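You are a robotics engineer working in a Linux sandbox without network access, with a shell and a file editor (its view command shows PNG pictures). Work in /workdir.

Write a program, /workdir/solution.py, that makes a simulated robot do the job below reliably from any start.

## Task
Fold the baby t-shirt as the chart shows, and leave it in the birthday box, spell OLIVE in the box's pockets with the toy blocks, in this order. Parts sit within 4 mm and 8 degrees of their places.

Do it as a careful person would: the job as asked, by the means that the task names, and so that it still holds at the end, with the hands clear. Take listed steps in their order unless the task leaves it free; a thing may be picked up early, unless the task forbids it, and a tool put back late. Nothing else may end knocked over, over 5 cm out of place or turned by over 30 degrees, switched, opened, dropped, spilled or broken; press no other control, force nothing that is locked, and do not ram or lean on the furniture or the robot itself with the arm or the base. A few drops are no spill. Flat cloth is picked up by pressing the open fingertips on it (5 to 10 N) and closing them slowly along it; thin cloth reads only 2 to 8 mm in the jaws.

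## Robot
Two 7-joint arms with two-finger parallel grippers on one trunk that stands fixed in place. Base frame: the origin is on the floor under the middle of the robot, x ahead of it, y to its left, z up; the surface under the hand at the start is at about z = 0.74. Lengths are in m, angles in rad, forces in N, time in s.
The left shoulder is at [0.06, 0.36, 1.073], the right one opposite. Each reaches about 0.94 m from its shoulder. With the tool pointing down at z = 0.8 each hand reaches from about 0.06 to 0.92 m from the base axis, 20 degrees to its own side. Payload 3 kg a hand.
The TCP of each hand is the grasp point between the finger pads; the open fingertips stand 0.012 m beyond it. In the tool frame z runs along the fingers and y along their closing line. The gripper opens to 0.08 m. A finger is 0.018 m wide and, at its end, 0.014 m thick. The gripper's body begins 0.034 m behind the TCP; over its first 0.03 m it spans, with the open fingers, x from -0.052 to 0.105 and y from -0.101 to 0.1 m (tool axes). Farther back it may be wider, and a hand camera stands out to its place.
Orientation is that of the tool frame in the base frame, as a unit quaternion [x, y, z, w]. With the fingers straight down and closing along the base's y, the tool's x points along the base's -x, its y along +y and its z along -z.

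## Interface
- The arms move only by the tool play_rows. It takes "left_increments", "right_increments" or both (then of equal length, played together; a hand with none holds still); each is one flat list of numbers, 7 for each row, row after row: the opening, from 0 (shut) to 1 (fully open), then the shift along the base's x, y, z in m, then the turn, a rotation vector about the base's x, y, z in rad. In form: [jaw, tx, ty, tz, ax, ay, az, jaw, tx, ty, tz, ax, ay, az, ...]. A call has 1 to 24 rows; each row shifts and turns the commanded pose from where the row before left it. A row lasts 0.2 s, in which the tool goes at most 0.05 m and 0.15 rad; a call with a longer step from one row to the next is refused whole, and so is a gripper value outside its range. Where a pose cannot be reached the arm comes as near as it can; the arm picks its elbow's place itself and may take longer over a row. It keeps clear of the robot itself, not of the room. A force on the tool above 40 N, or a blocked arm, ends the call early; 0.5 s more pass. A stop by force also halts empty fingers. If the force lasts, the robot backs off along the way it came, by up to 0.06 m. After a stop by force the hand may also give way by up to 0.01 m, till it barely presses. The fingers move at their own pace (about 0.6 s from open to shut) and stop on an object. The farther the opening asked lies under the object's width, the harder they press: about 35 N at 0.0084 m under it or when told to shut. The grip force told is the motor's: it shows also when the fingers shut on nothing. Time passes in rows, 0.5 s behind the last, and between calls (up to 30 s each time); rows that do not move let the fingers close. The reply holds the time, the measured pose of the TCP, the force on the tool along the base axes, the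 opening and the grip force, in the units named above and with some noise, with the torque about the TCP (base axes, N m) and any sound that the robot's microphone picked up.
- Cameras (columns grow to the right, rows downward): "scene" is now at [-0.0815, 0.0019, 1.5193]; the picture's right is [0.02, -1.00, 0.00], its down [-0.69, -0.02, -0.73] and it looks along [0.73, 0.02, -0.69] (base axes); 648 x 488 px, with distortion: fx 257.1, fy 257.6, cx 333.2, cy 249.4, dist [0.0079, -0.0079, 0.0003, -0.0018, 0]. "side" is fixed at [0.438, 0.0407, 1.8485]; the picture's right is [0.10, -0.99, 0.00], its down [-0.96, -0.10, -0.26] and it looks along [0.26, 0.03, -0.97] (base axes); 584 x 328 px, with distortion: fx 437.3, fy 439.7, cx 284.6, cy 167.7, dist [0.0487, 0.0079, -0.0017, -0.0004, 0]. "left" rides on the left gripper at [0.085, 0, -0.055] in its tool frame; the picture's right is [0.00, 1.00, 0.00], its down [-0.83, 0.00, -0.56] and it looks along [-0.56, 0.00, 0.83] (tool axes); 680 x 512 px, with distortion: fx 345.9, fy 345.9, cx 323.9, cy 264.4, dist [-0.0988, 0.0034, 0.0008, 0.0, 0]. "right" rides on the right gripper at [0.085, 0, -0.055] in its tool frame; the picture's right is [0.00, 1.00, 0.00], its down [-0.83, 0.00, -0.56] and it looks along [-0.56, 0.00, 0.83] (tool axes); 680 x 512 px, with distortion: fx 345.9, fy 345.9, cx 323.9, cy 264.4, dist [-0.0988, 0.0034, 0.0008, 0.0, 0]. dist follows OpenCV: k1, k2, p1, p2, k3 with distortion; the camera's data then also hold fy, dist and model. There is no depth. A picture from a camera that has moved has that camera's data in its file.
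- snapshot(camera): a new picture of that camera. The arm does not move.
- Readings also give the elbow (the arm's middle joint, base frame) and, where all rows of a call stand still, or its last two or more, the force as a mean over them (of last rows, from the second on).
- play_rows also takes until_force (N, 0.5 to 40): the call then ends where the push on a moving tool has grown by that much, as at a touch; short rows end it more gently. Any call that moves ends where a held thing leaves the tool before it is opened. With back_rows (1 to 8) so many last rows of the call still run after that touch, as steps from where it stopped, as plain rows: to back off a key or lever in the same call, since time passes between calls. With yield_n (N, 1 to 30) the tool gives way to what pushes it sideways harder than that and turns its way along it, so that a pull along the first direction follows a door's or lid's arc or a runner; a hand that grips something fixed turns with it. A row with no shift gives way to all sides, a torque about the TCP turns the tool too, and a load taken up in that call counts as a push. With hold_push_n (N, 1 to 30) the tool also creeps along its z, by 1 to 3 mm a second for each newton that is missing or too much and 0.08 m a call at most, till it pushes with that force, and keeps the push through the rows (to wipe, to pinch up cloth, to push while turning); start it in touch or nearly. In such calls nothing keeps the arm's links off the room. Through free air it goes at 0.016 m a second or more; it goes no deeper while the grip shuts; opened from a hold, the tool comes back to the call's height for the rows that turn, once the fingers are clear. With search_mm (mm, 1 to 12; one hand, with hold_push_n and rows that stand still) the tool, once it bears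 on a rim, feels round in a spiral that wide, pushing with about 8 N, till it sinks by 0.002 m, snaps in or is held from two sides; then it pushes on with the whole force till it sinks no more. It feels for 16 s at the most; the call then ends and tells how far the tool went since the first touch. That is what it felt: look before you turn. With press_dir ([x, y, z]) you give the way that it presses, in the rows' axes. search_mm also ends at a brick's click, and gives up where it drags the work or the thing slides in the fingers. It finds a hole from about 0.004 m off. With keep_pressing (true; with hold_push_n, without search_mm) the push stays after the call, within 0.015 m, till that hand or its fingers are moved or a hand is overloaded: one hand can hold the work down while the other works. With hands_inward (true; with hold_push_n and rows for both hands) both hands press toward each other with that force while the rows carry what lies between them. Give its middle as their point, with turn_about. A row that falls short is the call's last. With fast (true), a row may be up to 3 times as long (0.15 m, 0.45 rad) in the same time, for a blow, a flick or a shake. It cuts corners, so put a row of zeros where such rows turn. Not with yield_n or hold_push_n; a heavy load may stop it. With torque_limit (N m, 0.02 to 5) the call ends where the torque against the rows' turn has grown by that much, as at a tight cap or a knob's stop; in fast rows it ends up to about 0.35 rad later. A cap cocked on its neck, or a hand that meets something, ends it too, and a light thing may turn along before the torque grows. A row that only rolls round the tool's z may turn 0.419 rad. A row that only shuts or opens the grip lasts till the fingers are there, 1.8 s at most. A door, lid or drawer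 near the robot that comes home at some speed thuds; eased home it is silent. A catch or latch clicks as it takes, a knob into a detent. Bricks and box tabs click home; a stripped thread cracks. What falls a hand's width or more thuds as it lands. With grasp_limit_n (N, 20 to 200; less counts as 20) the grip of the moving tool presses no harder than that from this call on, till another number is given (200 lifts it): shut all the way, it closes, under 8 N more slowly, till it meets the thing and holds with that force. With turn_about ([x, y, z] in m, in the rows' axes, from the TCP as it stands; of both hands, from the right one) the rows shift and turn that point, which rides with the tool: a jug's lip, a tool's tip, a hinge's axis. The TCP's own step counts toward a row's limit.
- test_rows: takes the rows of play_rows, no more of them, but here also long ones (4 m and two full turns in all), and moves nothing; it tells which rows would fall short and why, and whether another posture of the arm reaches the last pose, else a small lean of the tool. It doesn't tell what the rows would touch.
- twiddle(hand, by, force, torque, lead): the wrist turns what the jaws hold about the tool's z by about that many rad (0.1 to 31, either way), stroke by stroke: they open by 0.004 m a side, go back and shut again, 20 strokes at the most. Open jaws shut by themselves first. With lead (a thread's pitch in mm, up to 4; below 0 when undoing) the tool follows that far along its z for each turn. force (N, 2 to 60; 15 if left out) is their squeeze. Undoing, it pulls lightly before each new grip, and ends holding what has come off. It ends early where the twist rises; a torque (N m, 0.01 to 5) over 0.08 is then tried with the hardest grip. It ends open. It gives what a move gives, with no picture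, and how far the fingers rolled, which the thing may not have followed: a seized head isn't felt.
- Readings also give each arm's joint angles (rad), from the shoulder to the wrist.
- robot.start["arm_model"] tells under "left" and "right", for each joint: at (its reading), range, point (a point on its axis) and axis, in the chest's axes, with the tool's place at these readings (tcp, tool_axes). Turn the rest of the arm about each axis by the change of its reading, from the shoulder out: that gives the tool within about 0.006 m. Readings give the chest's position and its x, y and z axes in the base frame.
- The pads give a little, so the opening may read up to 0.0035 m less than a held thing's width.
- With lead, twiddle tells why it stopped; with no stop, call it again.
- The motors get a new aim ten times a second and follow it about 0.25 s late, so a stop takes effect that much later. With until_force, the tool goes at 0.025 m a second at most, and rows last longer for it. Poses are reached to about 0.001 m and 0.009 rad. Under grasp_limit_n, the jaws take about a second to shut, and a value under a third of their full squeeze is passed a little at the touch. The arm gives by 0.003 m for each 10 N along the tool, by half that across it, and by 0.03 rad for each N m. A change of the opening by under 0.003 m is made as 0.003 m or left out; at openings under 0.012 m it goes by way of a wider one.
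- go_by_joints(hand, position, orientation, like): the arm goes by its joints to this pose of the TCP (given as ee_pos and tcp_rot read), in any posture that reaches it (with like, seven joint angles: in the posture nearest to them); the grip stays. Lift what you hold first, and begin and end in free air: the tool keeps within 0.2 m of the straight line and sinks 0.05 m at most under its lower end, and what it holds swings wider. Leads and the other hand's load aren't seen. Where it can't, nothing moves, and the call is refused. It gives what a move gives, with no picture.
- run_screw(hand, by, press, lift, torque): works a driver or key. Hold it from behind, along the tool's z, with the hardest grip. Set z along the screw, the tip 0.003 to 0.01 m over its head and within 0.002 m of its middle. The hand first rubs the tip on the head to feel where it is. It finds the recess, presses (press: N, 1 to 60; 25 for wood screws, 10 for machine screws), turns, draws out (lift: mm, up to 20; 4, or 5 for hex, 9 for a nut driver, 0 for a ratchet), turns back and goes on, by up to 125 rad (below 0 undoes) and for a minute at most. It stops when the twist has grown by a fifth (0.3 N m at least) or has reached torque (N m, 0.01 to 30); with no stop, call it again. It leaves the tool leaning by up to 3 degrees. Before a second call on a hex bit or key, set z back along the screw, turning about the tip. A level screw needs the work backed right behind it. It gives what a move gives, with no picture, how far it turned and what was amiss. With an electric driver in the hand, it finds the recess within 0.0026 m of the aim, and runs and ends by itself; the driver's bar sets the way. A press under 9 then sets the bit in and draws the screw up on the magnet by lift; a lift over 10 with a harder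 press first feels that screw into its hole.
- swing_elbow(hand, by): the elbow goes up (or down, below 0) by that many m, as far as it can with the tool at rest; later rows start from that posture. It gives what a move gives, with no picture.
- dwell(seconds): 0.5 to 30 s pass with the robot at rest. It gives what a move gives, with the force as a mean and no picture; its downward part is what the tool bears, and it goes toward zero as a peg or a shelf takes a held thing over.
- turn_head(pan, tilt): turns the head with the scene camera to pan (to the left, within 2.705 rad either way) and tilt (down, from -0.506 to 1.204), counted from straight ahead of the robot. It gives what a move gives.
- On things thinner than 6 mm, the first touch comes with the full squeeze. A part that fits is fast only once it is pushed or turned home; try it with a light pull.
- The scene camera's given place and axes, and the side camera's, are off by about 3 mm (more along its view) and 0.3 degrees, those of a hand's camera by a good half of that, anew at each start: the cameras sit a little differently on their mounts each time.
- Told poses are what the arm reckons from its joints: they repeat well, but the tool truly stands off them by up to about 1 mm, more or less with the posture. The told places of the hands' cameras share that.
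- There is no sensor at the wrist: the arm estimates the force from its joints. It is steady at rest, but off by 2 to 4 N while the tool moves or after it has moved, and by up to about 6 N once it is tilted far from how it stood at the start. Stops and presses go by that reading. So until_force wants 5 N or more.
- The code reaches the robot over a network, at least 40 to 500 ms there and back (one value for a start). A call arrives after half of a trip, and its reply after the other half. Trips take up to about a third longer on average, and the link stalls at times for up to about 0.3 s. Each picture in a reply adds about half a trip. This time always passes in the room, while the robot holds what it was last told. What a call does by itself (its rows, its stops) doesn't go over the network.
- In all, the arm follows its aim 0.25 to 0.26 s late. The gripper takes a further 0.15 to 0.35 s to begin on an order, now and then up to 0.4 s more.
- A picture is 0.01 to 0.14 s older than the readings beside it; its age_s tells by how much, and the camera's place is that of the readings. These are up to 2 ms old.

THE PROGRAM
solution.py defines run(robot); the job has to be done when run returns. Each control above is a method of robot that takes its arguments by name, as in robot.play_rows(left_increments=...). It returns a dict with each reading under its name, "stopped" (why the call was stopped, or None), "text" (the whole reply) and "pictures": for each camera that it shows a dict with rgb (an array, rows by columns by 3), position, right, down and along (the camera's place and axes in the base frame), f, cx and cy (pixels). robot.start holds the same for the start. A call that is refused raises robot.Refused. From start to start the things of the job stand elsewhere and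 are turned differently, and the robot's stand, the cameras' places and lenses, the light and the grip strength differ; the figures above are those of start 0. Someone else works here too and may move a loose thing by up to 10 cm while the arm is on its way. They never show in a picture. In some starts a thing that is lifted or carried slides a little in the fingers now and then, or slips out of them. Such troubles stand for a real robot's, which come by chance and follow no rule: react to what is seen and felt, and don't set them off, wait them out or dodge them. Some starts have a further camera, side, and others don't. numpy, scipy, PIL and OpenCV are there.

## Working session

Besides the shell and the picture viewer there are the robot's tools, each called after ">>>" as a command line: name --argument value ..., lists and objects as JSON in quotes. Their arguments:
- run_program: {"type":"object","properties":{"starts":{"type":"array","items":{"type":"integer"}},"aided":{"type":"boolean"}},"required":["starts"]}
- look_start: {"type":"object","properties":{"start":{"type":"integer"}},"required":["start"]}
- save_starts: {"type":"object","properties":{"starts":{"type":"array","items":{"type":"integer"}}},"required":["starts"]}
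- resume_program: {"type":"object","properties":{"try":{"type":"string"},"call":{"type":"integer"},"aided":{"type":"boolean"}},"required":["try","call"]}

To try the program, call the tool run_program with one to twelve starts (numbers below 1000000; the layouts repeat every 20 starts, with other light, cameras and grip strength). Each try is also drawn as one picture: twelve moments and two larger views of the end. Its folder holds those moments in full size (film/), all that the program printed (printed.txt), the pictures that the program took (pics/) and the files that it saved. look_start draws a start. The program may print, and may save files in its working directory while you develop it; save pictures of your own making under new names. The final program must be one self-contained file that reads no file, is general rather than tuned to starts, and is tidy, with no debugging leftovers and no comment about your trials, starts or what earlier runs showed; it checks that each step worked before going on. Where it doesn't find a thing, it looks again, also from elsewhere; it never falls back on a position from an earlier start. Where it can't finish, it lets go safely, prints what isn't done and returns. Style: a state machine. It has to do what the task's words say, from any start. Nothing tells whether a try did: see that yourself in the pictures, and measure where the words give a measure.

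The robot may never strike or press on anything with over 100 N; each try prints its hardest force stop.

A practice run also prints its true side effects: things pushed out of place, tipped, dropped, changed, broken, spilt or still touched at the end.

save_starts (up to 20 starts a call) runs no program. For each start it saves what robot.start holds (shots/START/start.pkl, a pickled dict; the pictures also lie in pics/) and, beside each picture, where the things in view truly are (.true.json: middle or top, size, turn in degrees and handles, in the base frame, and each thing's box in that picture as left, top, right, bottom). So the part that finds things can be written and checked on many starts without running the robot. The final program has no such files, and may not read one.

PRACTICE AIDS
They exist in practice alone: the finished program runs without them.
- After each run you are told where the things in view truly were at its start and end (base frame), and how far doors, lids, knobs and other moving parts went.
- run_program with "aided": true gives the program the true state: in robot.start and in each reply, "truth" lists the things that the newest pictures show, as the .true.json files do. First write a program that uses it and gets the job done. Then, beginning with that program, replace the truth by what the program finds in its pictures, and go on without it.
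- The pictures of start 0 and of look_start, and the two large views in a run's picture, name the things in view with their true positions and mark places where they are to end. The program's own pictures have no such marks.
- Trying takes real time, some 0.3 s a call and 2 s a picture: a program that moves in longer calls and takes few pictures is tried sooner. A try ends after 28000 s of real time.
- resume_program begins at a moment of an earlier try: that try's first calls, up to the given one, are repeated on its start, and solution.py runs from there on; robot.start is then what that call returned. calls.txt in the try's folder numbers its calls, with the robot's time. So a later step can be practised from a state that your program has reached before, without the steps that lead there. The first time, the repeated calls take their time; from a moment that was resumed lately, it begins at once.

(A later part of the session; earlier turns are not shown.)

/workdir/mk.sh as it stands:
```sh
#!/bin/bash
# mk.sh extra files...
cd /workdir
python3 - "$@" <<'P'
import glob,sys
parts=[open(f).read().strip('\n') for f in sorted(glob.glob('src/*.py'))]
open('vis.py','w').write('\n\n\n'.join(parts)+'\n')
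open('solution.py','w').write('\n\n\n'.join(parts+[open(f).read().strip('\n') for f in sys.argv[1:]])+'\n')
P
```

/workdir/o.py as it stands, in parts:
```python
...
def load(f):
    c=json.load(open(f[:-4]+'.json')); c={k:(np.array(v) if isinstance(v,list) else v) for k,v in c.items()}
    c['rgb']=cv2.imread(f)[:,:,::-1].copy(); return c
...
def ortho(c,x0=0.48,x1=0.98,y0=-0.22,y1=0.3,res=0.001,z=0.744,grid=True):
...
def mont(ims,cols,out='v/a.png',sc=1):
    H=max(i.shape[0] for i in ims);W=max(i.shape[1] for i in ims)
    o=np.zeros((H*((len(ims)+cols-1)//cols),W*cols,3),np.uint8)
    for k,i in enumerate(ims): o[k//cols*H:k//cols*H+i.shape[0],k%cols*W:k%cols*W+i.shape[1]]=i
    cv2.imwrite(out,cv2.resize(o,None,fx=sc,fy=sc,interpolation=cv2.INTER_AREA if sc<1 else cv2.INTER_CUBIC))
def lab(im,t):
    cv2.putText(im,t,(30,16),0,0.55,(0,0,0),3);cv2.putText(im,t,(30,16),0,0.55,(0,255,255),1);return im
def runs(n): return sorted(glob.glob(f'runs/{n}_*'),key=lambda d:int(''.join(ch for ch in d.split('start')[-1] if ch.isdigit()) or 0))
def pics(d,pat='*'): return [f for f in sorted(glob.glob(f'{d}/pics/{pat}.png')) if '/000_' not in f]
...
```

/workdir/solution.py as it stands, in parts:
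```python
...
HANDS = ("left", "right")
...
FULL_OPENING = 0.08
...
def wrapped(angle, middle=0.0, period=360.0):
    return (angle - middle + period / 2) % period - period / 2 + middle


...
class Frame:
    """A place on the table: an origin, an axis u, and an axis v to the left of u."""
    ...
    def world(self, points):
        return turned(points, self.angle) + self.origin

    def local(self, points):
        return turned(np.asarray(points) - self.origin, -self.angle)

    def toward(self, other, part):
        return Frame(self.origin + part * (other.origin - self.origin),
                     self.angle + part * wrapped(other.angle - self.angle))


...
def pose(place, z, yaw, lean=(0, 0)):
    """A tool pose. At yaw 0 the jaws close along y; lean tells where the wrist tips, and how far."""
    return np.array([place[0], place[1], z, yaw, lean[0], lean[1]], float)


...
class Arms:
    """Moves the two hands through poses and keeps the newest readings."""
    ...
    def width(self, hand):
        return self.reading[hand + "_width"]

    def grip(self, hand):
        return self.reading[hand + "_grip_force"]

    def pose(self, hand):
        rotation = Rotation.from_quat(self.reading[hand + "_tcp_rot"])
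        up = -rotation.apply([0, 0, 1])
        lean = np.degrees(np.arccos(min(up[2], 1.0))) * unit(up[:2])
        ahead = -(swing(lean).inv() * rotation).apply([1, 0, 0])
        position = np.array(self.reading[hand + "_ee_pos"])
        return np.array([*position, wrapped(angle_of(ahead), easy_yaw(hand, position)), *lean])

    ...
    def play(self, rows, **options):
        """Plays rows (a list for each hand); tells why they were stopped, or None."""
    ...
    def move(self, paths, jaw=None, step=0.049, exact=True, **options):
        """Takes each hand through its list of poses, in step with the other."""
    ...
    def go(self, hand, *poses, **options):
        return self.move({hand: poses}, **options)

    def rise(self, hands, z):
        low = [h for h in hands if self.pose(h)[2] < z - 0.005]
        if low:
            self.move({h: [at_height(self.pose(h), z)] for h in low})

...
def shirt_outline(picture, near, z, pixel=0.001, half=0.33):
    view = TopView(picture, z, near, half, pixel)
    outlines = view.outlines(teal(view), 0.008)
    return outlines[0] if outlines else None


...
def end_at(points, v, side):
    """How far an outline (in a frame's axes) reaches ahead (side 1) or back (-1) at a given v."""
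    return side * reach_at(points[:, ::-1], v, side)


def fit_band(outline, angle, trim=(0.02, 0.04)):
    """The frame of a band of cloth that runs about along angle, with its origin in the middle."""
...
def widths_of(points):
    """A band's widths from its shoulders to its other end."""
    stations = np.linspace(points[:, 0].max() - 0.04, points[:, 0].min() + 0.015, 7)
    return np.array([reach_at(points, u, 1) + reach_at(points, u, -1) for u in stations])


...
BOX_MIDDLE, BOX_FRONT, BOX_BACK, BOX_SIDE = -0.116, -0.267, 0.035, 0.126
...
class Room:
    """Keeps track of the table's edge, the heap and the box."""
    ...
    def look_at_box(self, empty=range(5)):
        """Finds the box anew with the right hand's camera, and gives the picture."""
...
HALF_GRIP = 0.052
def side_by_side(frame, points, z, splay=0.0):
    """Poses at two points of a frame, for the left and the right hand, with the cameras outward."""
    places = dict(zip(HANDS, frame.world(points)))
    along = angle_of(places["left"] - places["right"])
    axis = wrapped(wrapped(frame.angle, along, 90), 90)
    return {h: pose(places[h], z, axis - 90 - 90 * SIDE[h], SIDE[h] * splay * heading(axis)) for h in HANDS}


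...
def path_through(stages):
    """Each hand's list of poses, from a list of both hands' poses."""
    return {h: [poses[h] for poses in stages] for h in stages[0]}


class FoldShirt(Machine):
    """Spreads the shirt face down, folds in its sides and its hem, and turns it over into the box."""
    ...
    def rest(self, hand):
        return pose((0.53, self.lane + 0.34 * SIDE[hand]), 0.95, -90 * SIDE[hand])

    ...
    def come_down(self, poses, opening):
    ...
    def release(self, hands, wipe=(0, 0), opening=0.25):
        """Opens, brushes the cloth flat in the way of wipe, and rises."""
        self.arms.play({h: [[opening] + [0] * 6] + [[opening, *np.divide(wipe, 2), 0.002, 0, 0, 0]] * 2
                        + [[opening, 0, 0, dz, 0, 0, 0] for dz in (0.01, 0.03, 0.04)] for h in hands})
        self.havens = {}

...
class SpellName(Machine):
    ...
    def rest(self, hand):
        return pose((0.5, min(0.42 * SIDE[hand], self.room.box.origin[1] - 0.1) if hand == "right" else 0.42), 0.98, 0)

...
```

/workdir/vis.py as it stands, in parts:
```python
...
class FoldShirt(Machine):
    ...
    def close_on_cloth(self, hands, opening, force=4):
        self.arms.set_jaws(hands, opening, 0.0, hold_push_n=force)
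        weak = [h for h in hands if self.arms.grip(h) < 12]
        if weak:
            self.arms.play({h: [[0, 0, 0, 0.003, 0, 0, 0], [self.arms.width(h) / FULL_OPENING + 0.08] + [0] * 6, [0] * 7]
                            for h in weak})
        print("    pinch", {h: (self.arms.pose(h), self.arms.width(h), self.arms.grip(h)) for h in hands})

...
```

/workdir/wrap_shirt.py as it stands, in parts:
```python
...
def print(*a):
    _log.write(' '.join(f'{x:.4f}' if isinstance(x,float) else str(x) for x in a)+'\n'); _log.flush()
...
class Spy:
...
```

View /workdir/v/a.png

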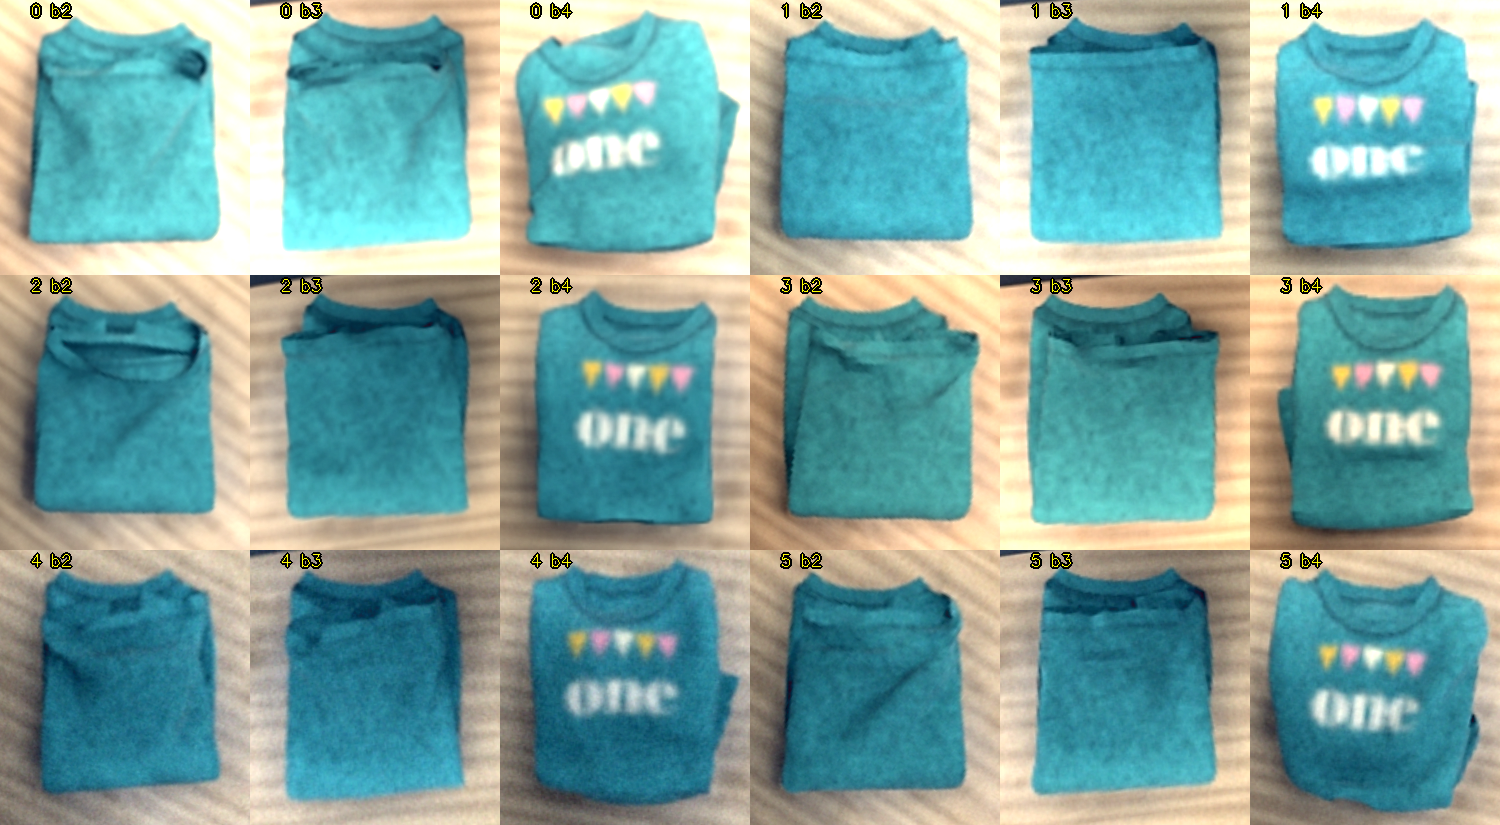

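```bash
cd /workdir && ls runs | tail -16; d=$(ls -d runs/026*start0); ls $d; sed -n 1,3p $d/calls.txt | cut -c1-200; wc -l $d/calls.txt; grep -n "flip\|real\| s: " $d/log.txt | head -30; cat expflip.py | head -40; python3 fl2.py 026 6 | head -80
```

```text
025_start5
025_start6
025_start8
025_start9
026_start0
026_start1
026_start10
026_start11
026_start12
026_start13
026_start2
026_start3
026_start4
026_start5
026_start6
026_start8
calls.txt
film
film.png
log.txt
pics
printed.txt
solution.py
1 3.7 s play_rows
2 4.0 s snapshot
3 8.0 s play_rows
146 runs/026_start0/calls.txt
2:0 s: open_heap
5:21 s: spread
9:33 s: turn_shirt
13:53 s: spread
17:65 s: turn_shirt
21:84 s: spread
25:96 s: turn_shirt
29:116 s: spread
33:128 s: turn_shirt
37:151 s: spread
43:171 s: draw_in
46:183 s: draw_in
51:199 s: turn_strip
54:210 s: turn_strip
58:234 s: turn_packet
61:250 s: turn_packet
64:flip C True 0
69:flip D True 1
74:flip E True 2
79:flip F True 3
84:flip A True 4
89:flip B True 5
94:388 s: <lambda>
95:real 2574.5474
P=dict(inset=0.012,opening=0.45,end_lean=15,step=0.035,peek=False,force=4,lean=25,one_call=False)
P.update(PARAMS)
def one_hand(self,frame,points):
    arms=self.arms; box=self.room.box
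    fold=end_at(points,0,-1)+P['inset']; hang=points[:,0].max()-fold
    def at(place,u,z,lean=0.0): return pose(place.world([u,0]),z,place.angle-90,lean*place.u)
    self.come_down({'right':at(frame,fold,0.762)},P['opening'])
    arms.set_jaws(['right'],P['opening'],0.0,hold_push_n=P['force'])
    print('pinch',arms.pose('right'),arms.width('right'),arms.grip('right'))
    if P['peek']: arms.go('left',pose((0.52,0.12),0.95,-60,-42*heading(-60)),jaw=1.0,exact=False)
    lift=[at(frame,fold+hang*0.8*(1-np.cos(t)),0.76+0.85*hang*np.sin(t)) for t in (0.4,0.8,1.2)]
    over=Frame(frame.world([fold+hang*0.7,0]),frame.angle)
    bed=Frame(box.world([BOX_FRONT+0.195,0]),box.angle+180)
    L=P['lean']
    carry=[at(over.toward(bed,part),0,0.975,L*part) for part in (0.25,0.5,0.75)]+[at(bed,0,0.96,L)]
    lay=[at(bed,u,z,L+(P['end_lean']-L)*u/0.15) for u,z in ((0,0.925),(0.02,0.89),(0.06,0.845),(0.105,0.8),(0.14,0.775),(0.15,0.768))]
    if P['one_call']: arms.go('right',*lift,at(over,0,0.975),*carry,*lay,step=P['step'],exact=False)
    else:
        arms.go('right',*lift,at(over,0,0.975),step=P['step'])
        if P['peek']: arms.picture('left')
        arms.go('right',*carry,step=P['step'])
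        if P['peek']: arms.picture('left')
        arms.go('right',*lay[:3],step=0.025,exact=False)
        if P['peek']: arms.picture('left')
        arms.go('right',*lay[3:],step=0.025,exact=False)
    print('laid',arms.width('right'))
    self.release(['right'],opening=0.28)
    self.middle=bed.world([0.07,0])
def shift(self,frame,goal):
    stages=[frame.toward(goal,part) for part in np.linspace(0,1,9 if abs(goal.angle-frame.angle)>60 else 3)]
    self.slide([{"right":pose(st.origin,0.772,st.angle)} for st in stages],0.95,6)
    self.middle,self.axis=goal.origin,goal.angle
    return self.look_band(0.755,(0.02,0.05))
def two_hands(self,frame,points):
    """end=+1: by the collar end, -1: by the fold"""
    arms=self.arms; box=self.room.box; end=P['end']
    frame,points=shift(self,frame,Frame((0.635,0.0),5 if end>0 else 185))
    if end>0: frame=Frame(frame.origin,frame.angle+180); points=-points
    hg=P.get('half',HALF_GRIP); across=hg*np.array([-1,1])
    folds=np.array([end_at(points,v,-1)+P['inset'] for v in across]); fold=folds.mean()
F A 0  5 b [39] z [20] skew -10 transfer +74 L 179->191 top 36->43 W 137->169
F A 2  2 b [32] z [23] skew +24 transfer +78 L 146->182 top 45->49 W 148->151
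F A 2 13 b [36] z [23] skew +16 transfer +119 L 164->177 top 61->44 W 164->180
F A 4 10 b [38] z [21] skew  +0 transfer +66 L 173->200 top 55->48 W 179->193
F B 1  5 b [39] z [17] skew +19 transfer +97 L 191->162 top 43->59 W 169->159
F B 3  2 b [38] z [17] skew +10 transfer +88 L 182->150 top 49->50 W 151->182
F B 3 13 b [33] z [18] skew  -2 transfer +63 L 177->162 top 44->61 W 180->171
F B 5 10 b [40] z [19] skew +14 transfer +63 L 200->198 top 48->52 W 193->150
F C 0 10 b [35] z [23] skew -15 transfer +51 L 178->200 top 40->46 W 141->147
F C 2  5 b [29] z [21] skew  +9 transfer +59 L 162->164 top 59->52 W 159->208
F C 4  2 b [32] z [22] skew  +6 transfer +80 L 150->190 top 50->46 W 182->157
F C 4 13 b [30] z [20] skew  -4 transfer +25 L 162->186 top 61->61 W 171->194
F D 1 10 b [37] z [18] skew -18 transfer +98 L 200->176 top 46->57 W 147->165
F D 3  5 b [31] z [19] skew  -4 transfer +65 L 164->181 top 52->57 W 208->212
F D 5  2 b [32] z [17] skew  -1 transfer +77 L 190->162 top 46->66 W 157->152
F D 5 13 b [31] z [18] skew  +7 transfer +30 L 186->165 top 61->54 W 194->195
F E 0  2 b [46] z [22] skew -22 transfer +33 L 176->184 top 37->43 W 148->140
F E 0 13 b [37] z [18] skew -20 transfer +68 L 176->188 top 38->43 W 146->142
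F E 2 10 b [38] z [16] skew -15 transfer +88 L 176->187 top 57->51 W 165->199
F E 4  5 b [34] z [18] skew  +4 transfer +27 L 181->187 top 57->49 W 212->216
F F 1  2 b [35] z [18] skew +29 transfer +56 L 184->146 top 43->45 W 140->148
F F 1 13 b [38] z [18] skew +17 transfer +132 L 188->164 top 43->61 W 142->164
F F 3 10 b [38] z [19] skew -10 transfer +72 L 187->173 top 51->55 W 199->179
F F 5  5 b [31] z [18] skew  -2 transfer +28 L 187->179 top 49->57 W 216->206
T A 0  6 b [52, 52] z [26, 26] skew  +8 transfer +41 L 181->186 top 40->42 W 136->157
T A 1  4 b [62, 55] z [26, 25] skew  -7 transfer +89 L 195->157 top 40->46 W 154->168
T A 2  3 b [61, 53] z [22, 25] skew +14 transfer +76 L 140->194 top 49->36 W 152->155
T A 3  1 b [29, 50] z [24, 23] skew -11 transfer +58 L 194->166 top 39->39 W 177->187
T A 3 12 b [0, 0] z [24, 24] skew  -2 transfer  -3 L 149->150 top 35->34 W 146->145
T A 4  0 b [54, 40] z [24, 24] skew -23 transfer +55 L 159->199 top 45->42 W 179->171
T A 4 11 b [51, 46] z [22, 26] skew  -1 transfer +50 L 159->185 top 41->36 W 168->176
T A 5  8 b [63, 59] z [23, 23] skew  -2 transfer +36 L 175->161 top 32->34 W 178->174
T B 0  8 b [56, 67] z [23, 22] skew  -1 transfer +28 L 180->187 top 34->36 W 144->155
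T B 1  6 b [57, 70] z [22, 21] skew -17 transfer +34 L 186->173 top 42->42 W 157->163
T B 2  4 b [62, 55] z [22, 20] skew  +6 transfer +71 L 157->191 top 46->37 W 168->179
T B 3  3 b [65, 57] z [20, 22] skew  +0 transfer +43 L 194->163 top 36->54 W 155->155
T B 4  1 b [40, 46] z [24, 21] skew  +7 transfer +58 L 166->191 top 39->42 W 187->195
T B 4 12 b [0, 0] z [22, 21] skew  -1 transfer  +0 L 150->145 top 34->34 W 145->147
T B 5  0 b [30, 31] z [22, 20] skew +17 transfer +55 L 199->160 top 42->46 W 171->200
T B 5 11 b [54, 41] z [21, 20] skew  +2 transfer +43 L 185->162 top 36->37 W 176->184
T C 0  0 b [62, 46] z [26, 26] skew +39 transfer +26 L 187->189 top 40->39 W 143->169
T C 0 11 b [62, 57] z [25, 25] skew +18 transfer +20 L 174->180 top 41->35 W 143->147
T C 1  8 b [59, 59] z [22, 24] skew  -2 transfer +46 L 187->159 top 36->43 W 155->160
T C 2  6 b [47, 39] z [24, 25] skew +11 transfer +36 L 173->182 top 42->37 W 163->180
T C 3  4 b [51, 59] z [24, 23] skew +16 transfer +79 L 191->156 top 37->51 W 179->176
T C 4  3 b [61, 53] z [22, 26] skew  +3 transfer +60 L 163->195 top 54->35 W 155->164
T C 5  1 b [34, 42] z [26, 24] skew  +6 transfer +73 L 191->160 top 42->37 W 195->196
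T C 5 12 b [0, 0] z [24, 25] skew  -1 transfer  +0 L 145->145 top 34->34 W 147->146
T D 0  1 b [57, 57] z [24, 24] skew  +2 transfer +29 L 178->181 top 31->40 W 149->158
T D 0 12 b [55, 47] z [23, 23] skew  -3 transfer  -6 L 186->132 top 42->36 W 134->144
T D 1  0 b [58, 42] z [24, 22] skew +18 transfer +62 L 189->155 top 39->54 W 169->169
T D 1 11 b [51, 51] z [23, 23] skew  -6 transfer +28 L 180->161 top 35->39 W 147->160
T D 2  8 b [59, 52] z [22, 21] skew  -4 transfer +39 L 159->180 top 43->36 W 160->170
T D 3  6 b [49, 44] z [23, 21] skew  -8 transfer +76 L 182->174 top 37->42 W 180->190
T D 4  4 b [59, 51] z [22, 19] skew  +4 transfer +81 L 156->186 top 51->41 W 176->182
T D 5  3 b [61, 42] z [22, 22] skew  +5 transfer +69 L 195->173 top 35->44 W 164->164
T E 0  3 b [84, 72] z [20, 25] skew  +1 transfer +46 L 180->191 top 33->44 W 148->151
T E 1  1 b [65, 61] z [22, 24] skew  -4 transfer +34 L 181->160 top 40->33 W 158->169
T E 1 12 b [0, 20] z [12, 17] skew  -3 transfer  +5 L 132->151 top 36->35 W 144->146
T E 2  0 b [74, 54] z [21, 22] skew  +2 transfer +65 L 155->190 top 54->37 W 169->174
T E 2 11 b [73, 57] z [20, 22] skew  -2 transfer +47 L 161->188 top 39->37 W 160->160
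T E 3  8 b [70, 67] z [22, 23] skew  +2 transfer +38 L 180->161 top 36->29 W 170->176
T E 4  6 b [52, 47] z [22, 22] skew  -8 transfer +83 L 174->192 top 42->36 W 190->190
T E 5  4 b [51, 51] z [21, 21] skew  +0 transfer +74 L 186->157 top 41->46 W 182->190
T F 0  4 b [59, 59] z [22, 20] skew +17 transfer +53 L 184->195 top 36->40 W 140->154
T F 1  3 b [61, 65] z [22, 22] skew  +1 transfer +71 L 191->140 top 44->49 W 151->152
T F 2  1 b [44, 55] z [23, 21] skew -51 transfer +53 L 160->194 top 33->39 W 169->177
T F 2 12 b [0, 0] z [21, 23] skew  -4 transfer  +1 L 151->149 top 35->35 W 146->146
T F 3  0 b [44, 37] z [23, 22] skew  -1 transfer +48 L 190->159 top 37->45 W 174->179
T F 3 11 b [54, 41] z [21, 22] skew +11 transfer +60 L 188->159 top 37->41 W 160->168
T F 4  8 b [63, 59] z [20, 21] skew  -2 transfer +31 L 161->175 top 29->32 W 176->178
T F 5  6 b [47, 42] z [24, 22] skew  +1 transfer +72 L 192->171 top 36->36 W 190->192
```

```bash
cd /workdir && cat fl2.py; cat fin2.py; cat o.py; sed -n 55,66p runs/026_start0/log.txt | cut -c1-420; for k in 0 1 2 3 4 5 6 8 10 11 12 13; do t=$(grep " s: turn_packet" runs/026_start$k/log.txt | tail -1 | cut -d' ' -f1); echo -n "$k t=$t: "; awk -v t=$t '$2>t-0.6 && $2<t+0.6' runs/026_start$k/calls.txt | tr '\n' ' '; echo; done
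```

```text
import o,re,sys,numpy as np, vis as S
R=[]
for d in o.runs(sys.argv[1]):
    L=open(d+'/log.txt').read().split('\n'); t=None; prev=None; cur=None; k=d.split('start')[-1]
    for i,l in enumerate(L):
        if 'own_corners' in l: t=eval(l.split('truth')[1])
        if l.startswith('flip'): cur=l.split()[1:]; b=z=[]
        if l.startswith('    pinch') and cur:
            b=[int(round(float(w)*1e4)) for h,w,g in re.findall(r"'(\w+)': \(array\(\[[^\]]*\]\), ([0-9.]+), ([0-9.]+)",l)]; z=[round(float(x)*1e3-740) for x in re.findall(r"array\(\[[^,]*,[^,]*,([^,]*),",l)]
        m=re.match(r'\s*(band) \[(.*?)\] (\S+) length (\S+) widths \[(.*)\]',l)
        if m and t:
            fr=S.Frame([float(x) for x in m[2].split()],float(m[3])); c=fr.local(np.array(t['own_corners'])[:,:2]); n=fr.local(t['neck'][:2]); W=np.array(m[5].split(),float)*1e3
            now=np.array([(n[1]-c[:2,1].mean())*1e3,(n[0]-c[:2,0].mean())*1e3,float(m[4])*1e3,(t['top_z']-0.74)*1e3,W[:3].max(),W[-1]])
            if cur: R.append((cur[1],cur[0],int(cur[2]),k,b,z,prev,now)); cur=None
            prev=now
for r in sorted(R,key=lambda r:r[:3]):
    if r[2]>int(sys.argv[2]): continue
    p,n=r[6:]; s=1 if r[2]%2==0 else -1
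    print(r[0][0],r[1],r[2],'%2s'%r[3],'b',r[4],'z',r[5],'skew %+3d transfer %+3d L %d->%d top %d->%d W %d->%d'%(n[0]+p[0],s*(n[1]-p[1]),p[2],n[2],p[3],n[3],p[4],n[4]))
import o,sys,cv2,numpy as np
# final picture of the shirt in the box with true points
ims=[]
for d in o.runs(sys.argv[1]):
    k=d.split('start')[-1]
    if len(sys.argv)>2 and sys.argv[2]!='all' and k not in sys.argv[2].split(','): continue
    L=open(d+'/log.txt').read().split('\n')
    i=[j for j,l in enumerate(L) if l.startswith('    final')]
    if not i: continue
    T=[eval(l.split('truth')[1]) for l in L[:i[-1]] if 'own_corners' in l]
    n=sum(1 for l in L[:i[-1]] if l.startswith('    flat') or l.startswith('    band') or l.startswith('    box'))
    fs=[f for f in o.pics(d) if 'scene' not in f]
    f=fs[min(n,len(fs)-1)]; y=-0.2*(int(k)%20==9); res=0.0006
    im=o.ortho(o.load(f),x0=0.56,x1=0.82,y0=-0.43+y,y1=-0.16+y,res=res,z=0.757,grid=False)
    im=cv2.convertScaleAbs(im,alpha=1.5,beta=-30)
    if T:
      t=T[-1]
      for p in t['own_corners']+[t['neck']]: cv2.circle(im,(int((-0.16+y-p[1])/res),int((0.82-p[0])/res)),4,(0,0,255),1)
    ims.append(o.lab(im,f"{k} top {T[-1]['top_z'] if T else ''}"))
o.mont(ims,4)
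import cv2,numpy as np,sys,glob,os,json
def load(f):
    c=json.load(open(f[:-4]+'.json')); c={k:(np.array(v) if isinstance(v,list) else v) for k,v in c.items()}
    c['rgb']=cv2.imread(f)[:,:,::-1].copy(); return c
def project(c,P):
    d=P-c['position']; z=d@c['along']; z=np.maximum(z,1e-3); x=d@c['right']/z; y=d@c['down']/z
    k1,k2,p1,p2,k3=c['dist']; r2=np.minimum(x*x+y*y,2.5); g=1+k1*r2+k2*r2*r2
    return np.stack([c['cx']+c['f']*(x*g+2*p1*x*y+p2*(r2+2*x*x)),c['cy']+c['fy']*(y*g+p1*(r2+2*y*y)+2*p2*x*y)],-1)
def ortho(c,x0=0.48,x1=0.98,y0=-0.22,y1=0.3,res=0.001,z=0.744,grid=True):
    X,Y=np.meshgrid(np.arange(x1,x0,-res),np.arange(y1,y0,-res),indexing='ij')
    uv=project(c,np.stack([X,Y,np.full_like(X,z)],-1)).astype(np.float32)
    im=cv2.remap(c['rgb'][:,:,::-1],uv[...,0],uv[...,1],cv2.INTER_CUBIC)
    if grid:
        for x in np.arange(np.ceil(x0*20)/20,x1,0.05):
            for y in np.arange(np.ceil(y0*20)/20,y1,0.05):
                cv2.circle(im,(int(round((y1-y)/res)),int(round((x1-x)/res))),1,(0,0,255),-1)
        for x in np.arange(np.ceil(x0*10)/10,x1,0.1): cv2.putText(im,f'{x:.1f}',(0,int((x1-x)/res)+4),0,0.4,(0,0,255),1)
        for y in np.arange(np.ceil(y0*10)/10,y1,0.1): cv2.putText(im,f'{y:.1f}',(int((y1-y)/res)-10,im.shape[0]-4),0,0.4,(0,0,255),1)
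    return im
def mont(ims,cols,out='v/a.png',sc=1):
    H=max(i.shape[0] for i in ims);W=max(i.shape[1] for i in ims)
    o=np.zeros((H*((len(ims)+cols-1)//cols),W*cols,3),np.uint8)
    for k,i in enumerate(ims): o[k//cols*H:k//cols*H+i.shape[0],k%cols*W:k%cols*W+i.shape[1]]=i
    cv2.imwrite(out,cv2.resize(o,None,fx=sc,fy=sc,interpolation=cv2.INTER_AREA if sc<1 else cv2.INTER_CUBIC))
def lab(im,t):
    cv2.putText(im,t,(30,16),0,0.55,(0,0,0),3);cv2.putText(im,t,(30,16),0,0.55,(0,255,255),1);return im
def runs(n): return sorted(glob.glob(f'runs/{n}_*'),key=lambda d:int(''.join(ch for ch in d.split('start')[-1] if ch.isdigit()) or 0))
def pics(d,pat='*'): return [f for f in sorted(glob.glob(f'{d}/pics/{pat}.png')) if '/000_' not in f]
def view(f,mode):
    c=load(f)
    if mode=='o': im=ortho(c,**({'y0':-0.42,'y1':0.1} if f.split('/')[1].endswith('start9') else {}))
    else:
        im=c['rgb'][:,:,::-1].copy()
        if 'left' in f or 'right' in f: im=cv2.resize(cv2.rotate(im,cv2.ROTATE_180),(520,392),interpolation=cv2.INTER_AREA)
        elif 'scene' in f:
            u,v=project(c,np.array([0.68,0.04,0.92])).astype(int); w=int(c['f']*0.4)
            im=cv2.resize(im[max(v-w,0):v+w,max(u-w,0):u+w],(500,500),interpolation=cv2.INTER_CUBIC)
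    return lab(im,f.split('/')[1].split('_')[-1]+' '+os.path.basename(f)[:-4])
if __name__=='__main__':
    # o.py run cols scale spec...   spec = pattern:index:mode
    ims=[]
    for d in runs(sys.argv[1]) if not os.path.isdir(sys.argv[1]) else [sys.argv[1]]:
        for sp in sys.argv[4:]:
            pat,idx,mode=sp.split(':'); fs=pics(d,'*'+pat)
            if idx!='a':
                try: fs=[fs[int(idx)]]
                except IndexError: ims.append(np.zeros((10,10,3),np.uint8)); continue
            ims+=[view(f,mode) for f in fs]
    mont(ims,int(sys.argv[2]),sc=float(sys.argv[3]))
      truth {'top_z': 0.772, 'own_corners': [[0.584, -0.075, 0.757], [0.567, -0.046, 0.75], [0.81, 0.011, 0.758], [0.772, 0.052, 0.757]], 'lies_open': 0.52, 'neck': [0.869, 0.087, 0.742]}
    band [0.7193 0.0093] 29.0709 length 0.3416 widths [0.138  0.1446 0.1434 0.1441 0.1438 0.1425 0.1376]
    pinch {'left': (array([  0.5568,  -0.0222,   0.7591, -60.861 ,  -5.3846,   9.4214]), 0.0023, 35.4), 'right': (array([  0.61  ,  -0.1111,   0.7586, 119.0397,   5.2168,  -9.4622]), 0.0025, 35.3)}
234 s: turn_packet
      truth {'top_z': 0.779, 'own_corners': [[0.776, 0.033, 0.753], [0.756, 0.06, 0.749], [0.742, -0.031, 0.755], [0.699, 0.008, 0.756]], 'lies_open': 0.28, 'neck': [0.792, 0.046, 0.742]}
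    band [0.713  0.0021] 32.3204 length 0.1773 widths [0.136  0.1404 0.142  0.1434 0.1465 0.1493 0.1508]
250 s: turn_packet
      truth {'top_z': 0.78, 'own_corners': [[0.573, 0.019, 0.748], [0.574, -0.017, 0.75], [0.636, 0.049, 0.754], [0.649, -0.008, 0.757]], 'lies_open': 0.28, 'neck': [0.55, 0.02, 0.742]}
    band [0.6348 0.0058] 173.4634 length 0.1870 widths [0.1372 0.1416 0.1432 0.1439 0.1447 0.1473 0.1481]
flip C True 0
    pinch {'left': (array([  0.7171,   0.0483,   0.7657, -96.6178,  11.0027,   8.7229]), 0.0062, 34.9), 'right': (array([  0.7138,  -0.0547,   0.7657,  84.0345,   9.0352, -10.887 ]), 0.0046, 34.8)}
      truth {'top_z': 0.779, 'own_corners': [[0.709, 0.029, 0.746], [0.71, -0.08, 0.751], [0.704, 0.016, 0.741], [0.686, -0.018, 0.754]], 'lies_open': 0.3, 'neck': [0.757, 0.034, 0.742]}
0 t=250: 96 249.5 s play_rows 
1 t=200: 71 200.5 s play_rows 
2 t=190: 71 189.6 s play_rows 
3 t=189: 71 188.9 s play_rows 
4 t=188: 70 187.5 s play_rows 
5 t=256: 103 255.6 s play_rows 
6 t=209: 70 208.7 s play_rows 
8 t=209: 71 208.6 s play_rows 
10 t=199: 72 199.3 s play_rows 
11 t=187: 70 186.6 s play_rows 
12 t=267: 104 267.0 s play_rows 
13 t=176: 70 176.1 s play_rows 
```

```bash
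cd /workdir && cat > expres.py <<'E'
P=dict(inner=0.02,opening=0.43,force=8,still=1.0,steps=6,lam=0,both=True,half=HALF_GRIP,end_lean=15,splay=10,aside=0.0,sc=1.0)
P.update(PARAMS)
def metrics(t,frame,points):
    c=frame.local(np.array(t['own_corners'])[:,:2]); n=frame.local(t['neck'][:2]); W=widths_of(points)
    return np.array([n[1]-c[:2,1].mean(),n[0]-c[:2,0].mean(),np.ptp(points[:,0]),t['top_z']-0.74,np.ptp(points[:,1]),W[-1],n[1]-(points[:,1].max()+points[:,1].min())/2])*1e3
def shirt_truth(self): return [t for t in self.arms.robot.truth if 'shirt' in t['name']][0]
def lay(self,frame,points):
    self.before=metrics(shirt_truth(self),frame,points)
    self.room.look_at_box(); box=self.room.box; both=P['both']; lam=P['lam']
    across=P['half']*np.array([-1,1])*both+P['aside']
    gap=P['opening']*FULL_OPENING
    folds=np.array([end_at(points,v,-1) for v in across])+P['inner']-gap/2-0.012*np.sin(np.radians(lam)); fold=folds.mean()
    def at(place,u,z,lean=0.0):
        if not both: return {"right": pose(place.world([u,P['aside']]),z,wrapped(place.angle-90),lean*place.u)}
        poses=side_by_side(place,np.stack([u+folds-folds.mean(),across],-1),z,P['splay'])
        return {h:p+[0,0,0,0,*(lean*place.u)] for h,p in poses.items()}
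    G=at(frame,fold,0.766,-lam); self.come_down(G,P['opening'])
    n=P['steps']; d=frame.u*gap/2*P['still']/n
    self.arms.play({h:[[P['opening']]+[0]*6]+[[P['opening']*(1-k/n),*d,0,0,0,0] for k in range(1,n+1)]+[[0]*7] for h in G},hold_push_n=P['force'])
    self.bite=[(round(self.arms.width(h)*1e4),round(self.arms.pose(h)[2]*1e3-740),round(self.arms.grip(h))) for h in G]
    fold+=gap/2*P['still']; hang=points[:,0].max()-fold
    lift=[at(frame,fold+hang*0.8*(1-np.cos(t)),0.76+0.85*hang*np.sin(t),-lam*(1-t/1.2)) for t in (0.4,0.8,1.2)]
    over=Frame(frame.world([fold+hang*0.7,0]),frame.angle)
    self.arms.move(path_through(lift+[at(over,0,0.975)]),step=0.035*P['sc'])
    bed=Frame(box.world([BOX_FRONT+0.188,BOX_SIDE-0.095] if both else [BOX_FRONT+0.195,0]),box.angle+180)
    carry=[at(over.toward(bed,part),0,0.975,25*part) for part in (0.25,0.5,0.75)]
    down=[at(bed,u,z,25+(P['end_lean']-25)*u/0.15) for u,z in P.get('way',((0,0.925),(0.02,0.89),(0.06,0.845),(0.105,0.8),(0.14,0.775),(0.15,0.768)))]
    self.havens,self.middle=down[-1],bed.world([0.07,0])
    self.arms.move(path_through(carry+[at(bed,0,0.96,25)]),step=0.03*P['sc'])
    self.arms.move(path_through(down),step=0.025*P['sc'],exact=False)
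    self.release(down[0],opening=0.28)
def check(self):
    self.arms.rise(HANDS,0.84); self.arms.go("left",self.rest("left"))
    picture=self.room.look_at_box(); outline=shirt_outline(picture,self.middle,0.756)
    frame=fit_band(outline,self.room.box.angle,(0.02,0.04)); points=frame.local(outline)
    print("    final",frame.origin,frame.angle)
    p,n=self.before,metrics(shirt_truth(self),frame,points)
    builtins.print('RES',PARAMS,self.bite,'skew %+d (%+d->%+d) transfer %+d L %d->%d top %d->%d W %d->%d foldW %d->%d neck %+d->%+d'%(n[0]+p[0],p[0],n[0],n[1]-p[1],p[2],n[2],p[3],n[3],p[4],n[4],p[5],n[5],p[6],n[6]))
FoldShirt.lay_in_box=lay; FoldShirt.check=check
def run(robot):
    t0=time.time()
    try:
        arms=Arms(Spy(robot)); room=Room(arms); job=FoldShirt(arms,room)
        job.lane=0.0; job.middle,job.axis=np.array([0.64,0.0]),180.0
        job.MOST_STEPS=3; job.MOST_TROUBLES=0
        job.run(job.turn_packet)
    except Exception: builtins.print(traceback.format_exc()[-400:])
    builtins.print('real',time.time()-t0)
E
cat > rv.sh <<'E'
#!/bin/bash
echo "PARAMS=dict($1)" > /tmp/par.py; ./mk.sh wrap_shirt.py /tmp/par.py ${2:-expres.py}; python3 -m py_compile solution.py; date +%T
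E
chmod +x rv.sh; ./rv.sh "inner=0.02"
```

```text
10:35:30
```

>>> resume_program --try "026_start4" --call 70 --aided true

```text
start 4: the program ran to its end; ended at 225 s after 14 calls; force stops 0; side effects: none; picture: runs/027_start4/film.png
truly, at the start (base frame, m): birthday box top [0.69, -0.3, 0.744], turned -90.0 degrees; baby t-shirt middle [0.769, 0.097, 0.761], its own corners (two of the hem, then the upper outer ends) [[0.739, 0.002, 0.742], [0.781, 0.033, 0.762], [0.884, 0.055, 0.743], [0.702, 0.171, 0.741]], the middle of its top edge [0.86, 0.099, 0.748], 27% lying open; red toy block middle [0.719, 0.331, 0.756], turned -79.0 degrees; orange toy block middle [0.581, 0.294, 0.756], turned -93.0 degrees; green toy block middle [0.908, 0.329, 0.756], turned -85.0 degrees; blue toy block middle [0.604, 0.453, 0.756], turned -32.0 degrees; purple toy block middle [0.747, 0.459, 0.756], turned -68.0 degrees; birthday box middle [0.725, -0.3, 0.757], turned -90.0 degrees
truly, at the end (base frame, m): birthday box top [0.686, -0.3, 0.744], turned -90.0 degrees; baby t-shirt middle [0.682, -0.263, 0.761], its own corners (two of the hem, then the upper outer ends) [[0.727, -0.228, 0.749], [0.728, -0.323, 0.75], [0.729, -0.226, 0.752], [0.733, -0.266, 0.75]], the middle of its top edge [0.773, -0.258, 0.746], 30% lying open; red toy block middle [0.719, 0.331, 0.756], turned -79.0 degrees; orange toy block middle [0.581, 0.294, 0.756], turned -93.0 degrees; green toy block middle [0.908, 0.329, 0.756], turned -85.0 degrees; blue toy block middle [0.604, 0.453, 0.756], turned -32.0 degrees; purple toy block middle [0.747, 0.459, 0.756], turned -68.0 degrees; birthday box middle [0.721, -0.299, 0.757], turned -90.0 degrees
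RES {'inner': 0.02} [(66, 22, 3), (74, 22, 5)] skew +14 (+0->+14) transfer +28 L 184->183 top 36->43 W 143->179 foldW 142->141 neck +7->+3
real 161.00956892967224
```

```bash
cd /workdir; cat > fin3.py <<'E'
import o,sys,cv2,numpy as np,glob
# last hand picture of runs a..b in the box
ims=[]
for r in range(int(sys.argv[1]),int(sys.argv[2])+1):
  for d in o.runs('%03d'%r):
    k=d.split('start')[-1]; fs=[f for f in o.pics(d) if 'right' in f]
    if not fs: continue
    y=-0.2*(int(k)%20==9); res=0.0007
    im=o.ortho(o.load(fs[-1]),x0=0.56,x1=0.82,y0=-0.41+y,y1=-0.16+y,res=res,z=0.757,grid=False)
    ims.append(o.lab(cv2.convertScaleAbs(im,alpha=1.5,beta=-30),f'{r} s{k}'))
o.mont(ims,4)
E
python3 fin3.py 27 27; cat runs/027_start4/calls.txt | tail -15
```

```text
70 187.5 s play_rows
71 187.9 s snapshot
72 191.4 s play_rows
73 191.8 s snapshot
74 195.1 s play_rows
75 195.5 s snapshot
76 200.4 s play_rows
77 202.8 s play_rows
78 206.3 s play_rows
79 210.4 s play_rows
80 213.9 s play_rows
81 217.2 s play_rows
82 220.5 s play_rows
83 224.0 s play_rows
84 224.3 s snapshot
```

View /workdir/runs/027_start4/film.png

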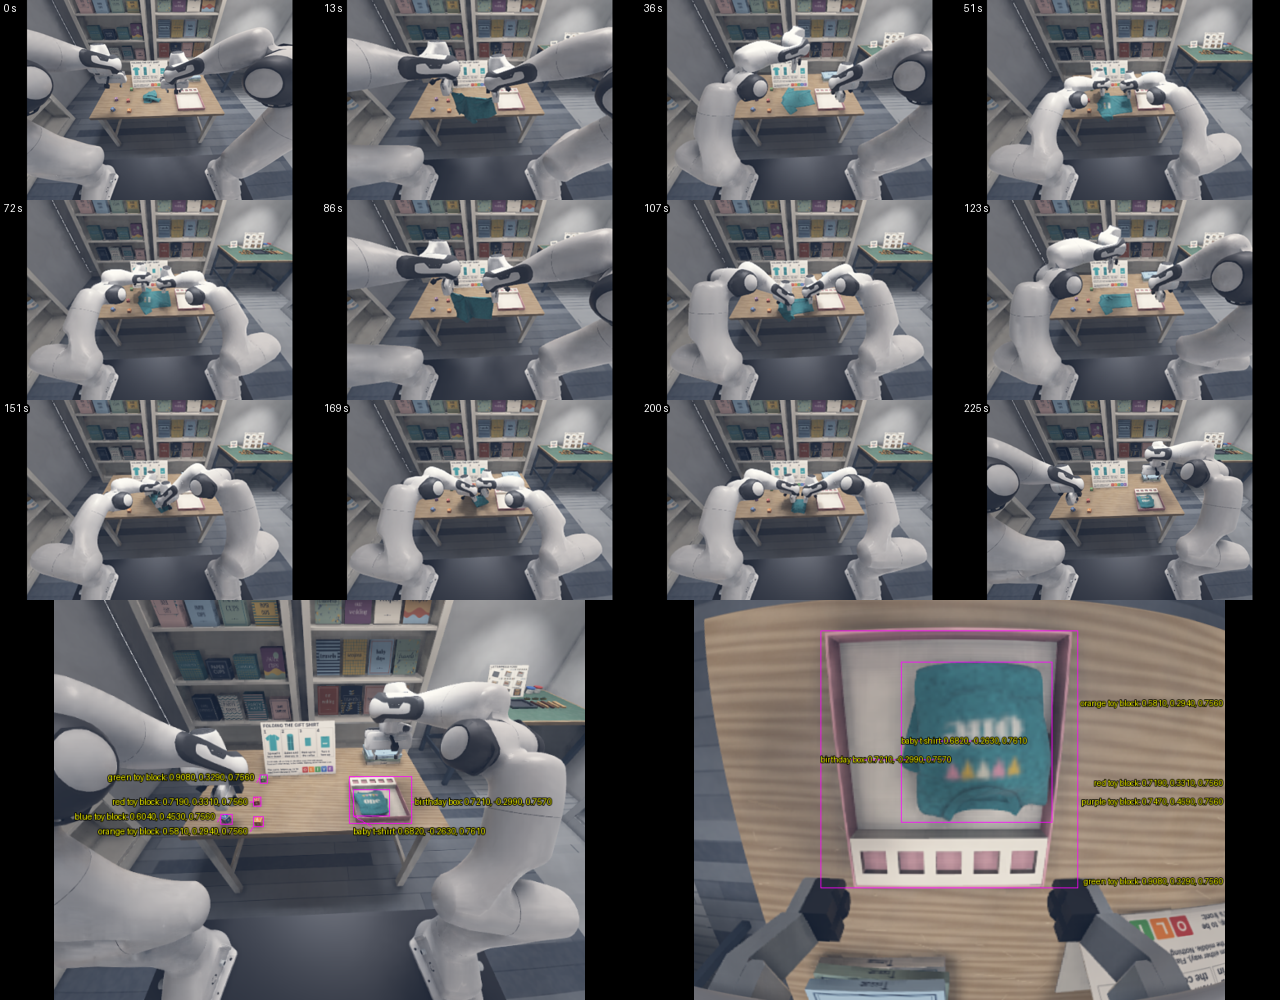

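View /workdir/v/a.png

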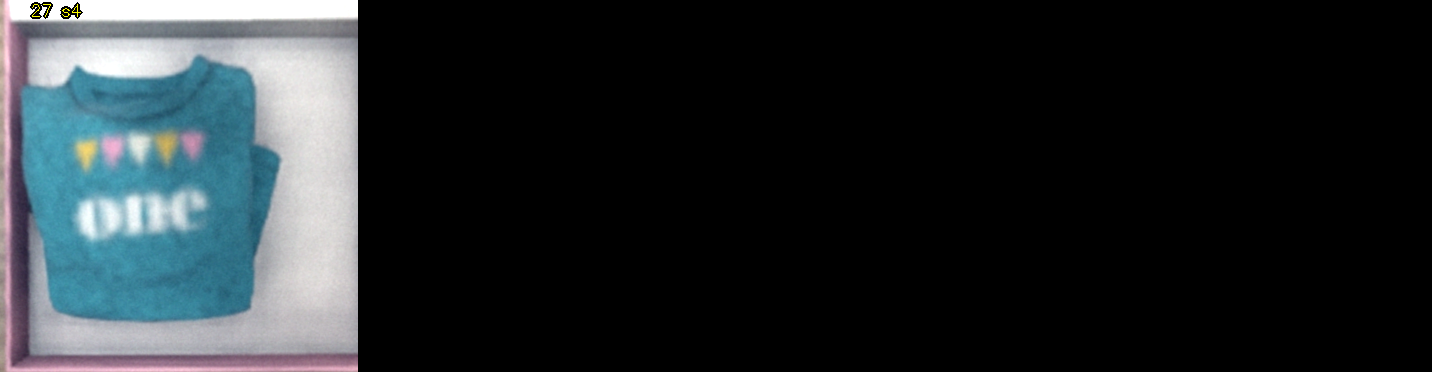

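```bash
cd /workdir && grep "box" runs/027_start4/log.txt; cat src/c_box_vision.py | head -20; python3 - <<'E'
s=open('expres.py').read()
s=s.replace("self.room.look_at_box(); box=self.room.box; both","self.room.box=box=Frame(*BOX0); both")
s=s.replace("+[[0]*7] for h in G},hold_push_n=P['force'])","+[[0]*7] for h in G},hold_push_n=P['force']) if P['still'] else self.close_on_cloth(G,P['opening'],P['force'])")
s=s.replace("wrapped(place.angle-90),lean*place.u)}","wrapped(place.angle-90)+P.get('yaw',0),lean*place.u)}")
open('expres.py','w').write(s)
E
```

```text
      tbox [0.725, -0.3, 0.757] -90.0000
    box (array([ 0.8375, -0.3006]), 0.0)
      tbox [0.721, -0.299, 0.757] -90.0000
    box (array([ 0.8335, -0.2999]), 0.042327821254730225)
# ---------------------------------------------------------------- seeing the box

# The box's frame has its origin in the middle pocket; u points from the box's front to its back.
BOX_MIDDLE, BOX_FRONT, BOX_BACK, BOX_SIDE = -0.116, -0.267, 0.035, 0.126
BOX_FLOOR, RIM, POCKET_FLOOR = 0.744, 0.772, 0.762
POCKETS = np.array([[0.0, 0.096 - 0.048 * k] for k in range(5)])
POCKET = 0.033


def square(side, count=8):
    """Points on a square's sides, clear of its corners."""
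    line = np.stack([np.full(count, side / 2), np.linspace(-0.012, 0.012, count)], -1)
    return np.concatenate([turned(line, a) for a in (0, 90, 180, 270)])


def pink_places(picture, near, half, pixel):
    view = TopView(picture, RIM, near, half, pixel, blur=0.7)
    pink = (view.r - view.g > 0.035) & (view.r - view.g < 0.17) & (view.b - view.g > -0.012) & (view.r > view.b)
    count, labels, stats, _ = cv2.connectedComponentsWithStats(closed(pink, 5).astype(np.uint8))
    long_ones = [k for k in range(1, count) if stats[k, 2:4].max() * pixel > 0.09]
```

```bash
cd /workdir && sed -i '1i BOX0=((0.8375,-0.3006),0.0)' expres.py && ./rv.sh "both=False,still=0,inner=0.027,force=8"
```

```text
10:53:47
```

>>> resume_program --try "026_start4" --call 70 --aided true

```text
start 4: the program ran to its end; ended at 215 s after 12 calls; force stops 0; side effects: none; picture: runs/028_start4/film.png
truly, at the start (base frame, m): birthday box top [0.69, -0.3, 0.744], turned -90.0 degrees; baby t-shirt middle [0.769, 0.097, 0.761], its own corners (two of the hem, then the upper outer ends) [[0.739, 0.002, 0.742], [0.781, 0.033, 0.762], [0.884, 0.055, 0.743], [0.702, 0.171, 0.741]], the middle of its top edge [0.86, 0.099, 0.748], 27% lying open; red toy block middle [0.719, 0.331, 0.756], turned -79.0 degrees; orange toy block middle [0.581, 0.294, 0.756], turned -93.0 degrees; green toy block middle [0.908, 0.329, 0.756], turned -85.0 degrees; blue toy block middle [0.604, 0.453, 0.756], turned -32.0 degrees; purple toy block middle [0.747, 0.459, 0.756], turned -68.0 degrees; birthday box middle [0.725, -0.3, 0.757], turned -90.0 degrees
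truly, at the end (base frame, m): birthday box top [0.69, -0.3, 0.744], turned -90.0 degrees; baby t-shirt middle [0.693, -0.304, 0.76], its own corners (two of the hem, then the upper outer ends) [[0.738, -0.262, 0.752], [0.731, -0.347, 0.75], [0.744, -0.259, 0.76], [0.743, -0.324, 0.755]], the middle of its top edge [0.788, -0.317, 0.746], 30% lying open; red toy block middle [0.719, 0.331, 0.756], turned -79.0 degrees; orange toy block middle [0.581, 0.294, 0.756], turned -93.0 degrees; green toy block middle [0.908, 0.329, 0.756], turned -85.0 degrees; blue toy block middle [0.604, 0.453, 0.756], turned -32.0 degrees; purple toy block middle [0.747, 0.459, 0.756], turned -68.0 degrees; birthday box middle [0.725, -0.3, 0.757], turned -90.0 degrees
RES {'both': False, 'still': 0, 'inner': 0.027, 'force': 8} [(43, 22, 22)] skew -10 (+0->-10) transfer +35 L 184->195 top 36->45 W 143->156 foldW 142->129 neck +7->-8
real 106.81084990501404
```

```bash
cd /workdir && ./rv.sh "both=True,still=0,inner=0.024,force=10"
```

```text
10:57:05
```

>>> resume_program --try "026_start4" --call 70 --aided true

```text
start 4: the program ran to its end; ended at 219 s after 12 calls; force stops 0; side effects: none; picture: runs/029_start4/film.png
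truly, at the start (base frame, m): birthday box top [0.69, -0.3, 0.744], turned -90.0 degrees; baby t-shirt middle [0.769, 0.097, 0.761], its own corners (two of the hem, then the upper outer ends) [[0.739, 0.002, 0.742], [0.781, 0.033, 0.762], [0.884, 0.055, 0.743], [0.702, 0.171, 0.741]], the middle of its top edge [0.86, 0.099, 0.748], 27% lying open; red toy block middle [0.719, 0.331, 0.756], turned -79.0 degrees; orange toy block middle [0.581, 0.294, 0.756], turned -93.0 degrees; green toy block middle [0.908, 0.329, 0.756], turned -85.0 degrees; blue toy block middle [0.604, 0.453, 0.756], turned -32.0 degrees; purple toy block middle [0.747, 0.459, 0.756], turned -68.0 degrees; birthday box middle [0.725, -0.3, 0.757], turned -90.0 degrees
truly, at the end (base frame, m): birthday box top [0.686, -0.299, 0.744], turned -90.0 degrees; baby t-shirt middle [0.681, -0.266, 0.758], its own corners (two of the hem, then the upper outer ends) [[0.73, -0.235, 0.752], [0.732, -0.337, 0.755], [0.724, -0.231, 0.756], [0.74, -0.271, 0.753]], the middle of its top edge [0.776, -0.257, 0.746], 32% lying open; red toy block middle [0.719, 0.331, 0.756], turned -79.0 degrees; orange toy block middle [0.581, 0.294, 0.756], turned -93.0 degrees; green toy block middle [0.908, 0.329, 0.756], turned -85.0 degrees; blue toy block middle [0.604, 0.453, 0.756], turned -32.0 degrees; purple toy block middle [0.747, 0.459, 0.756], turned -68.0 degrees; birthday box middle [0.721, -0.299, 0.757], turned -90.0 degrees
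RES {'both': True, 'still': 0, 'inner': 0.024, 'force': 10} [(51, 22, 23), (62, 22, 22)] skew +27 (+0->+27) transfer +27 L 184->189 top 36->38 W 143->177 foldW 142->143 neck +7->+7
real 173.87796545028687
```

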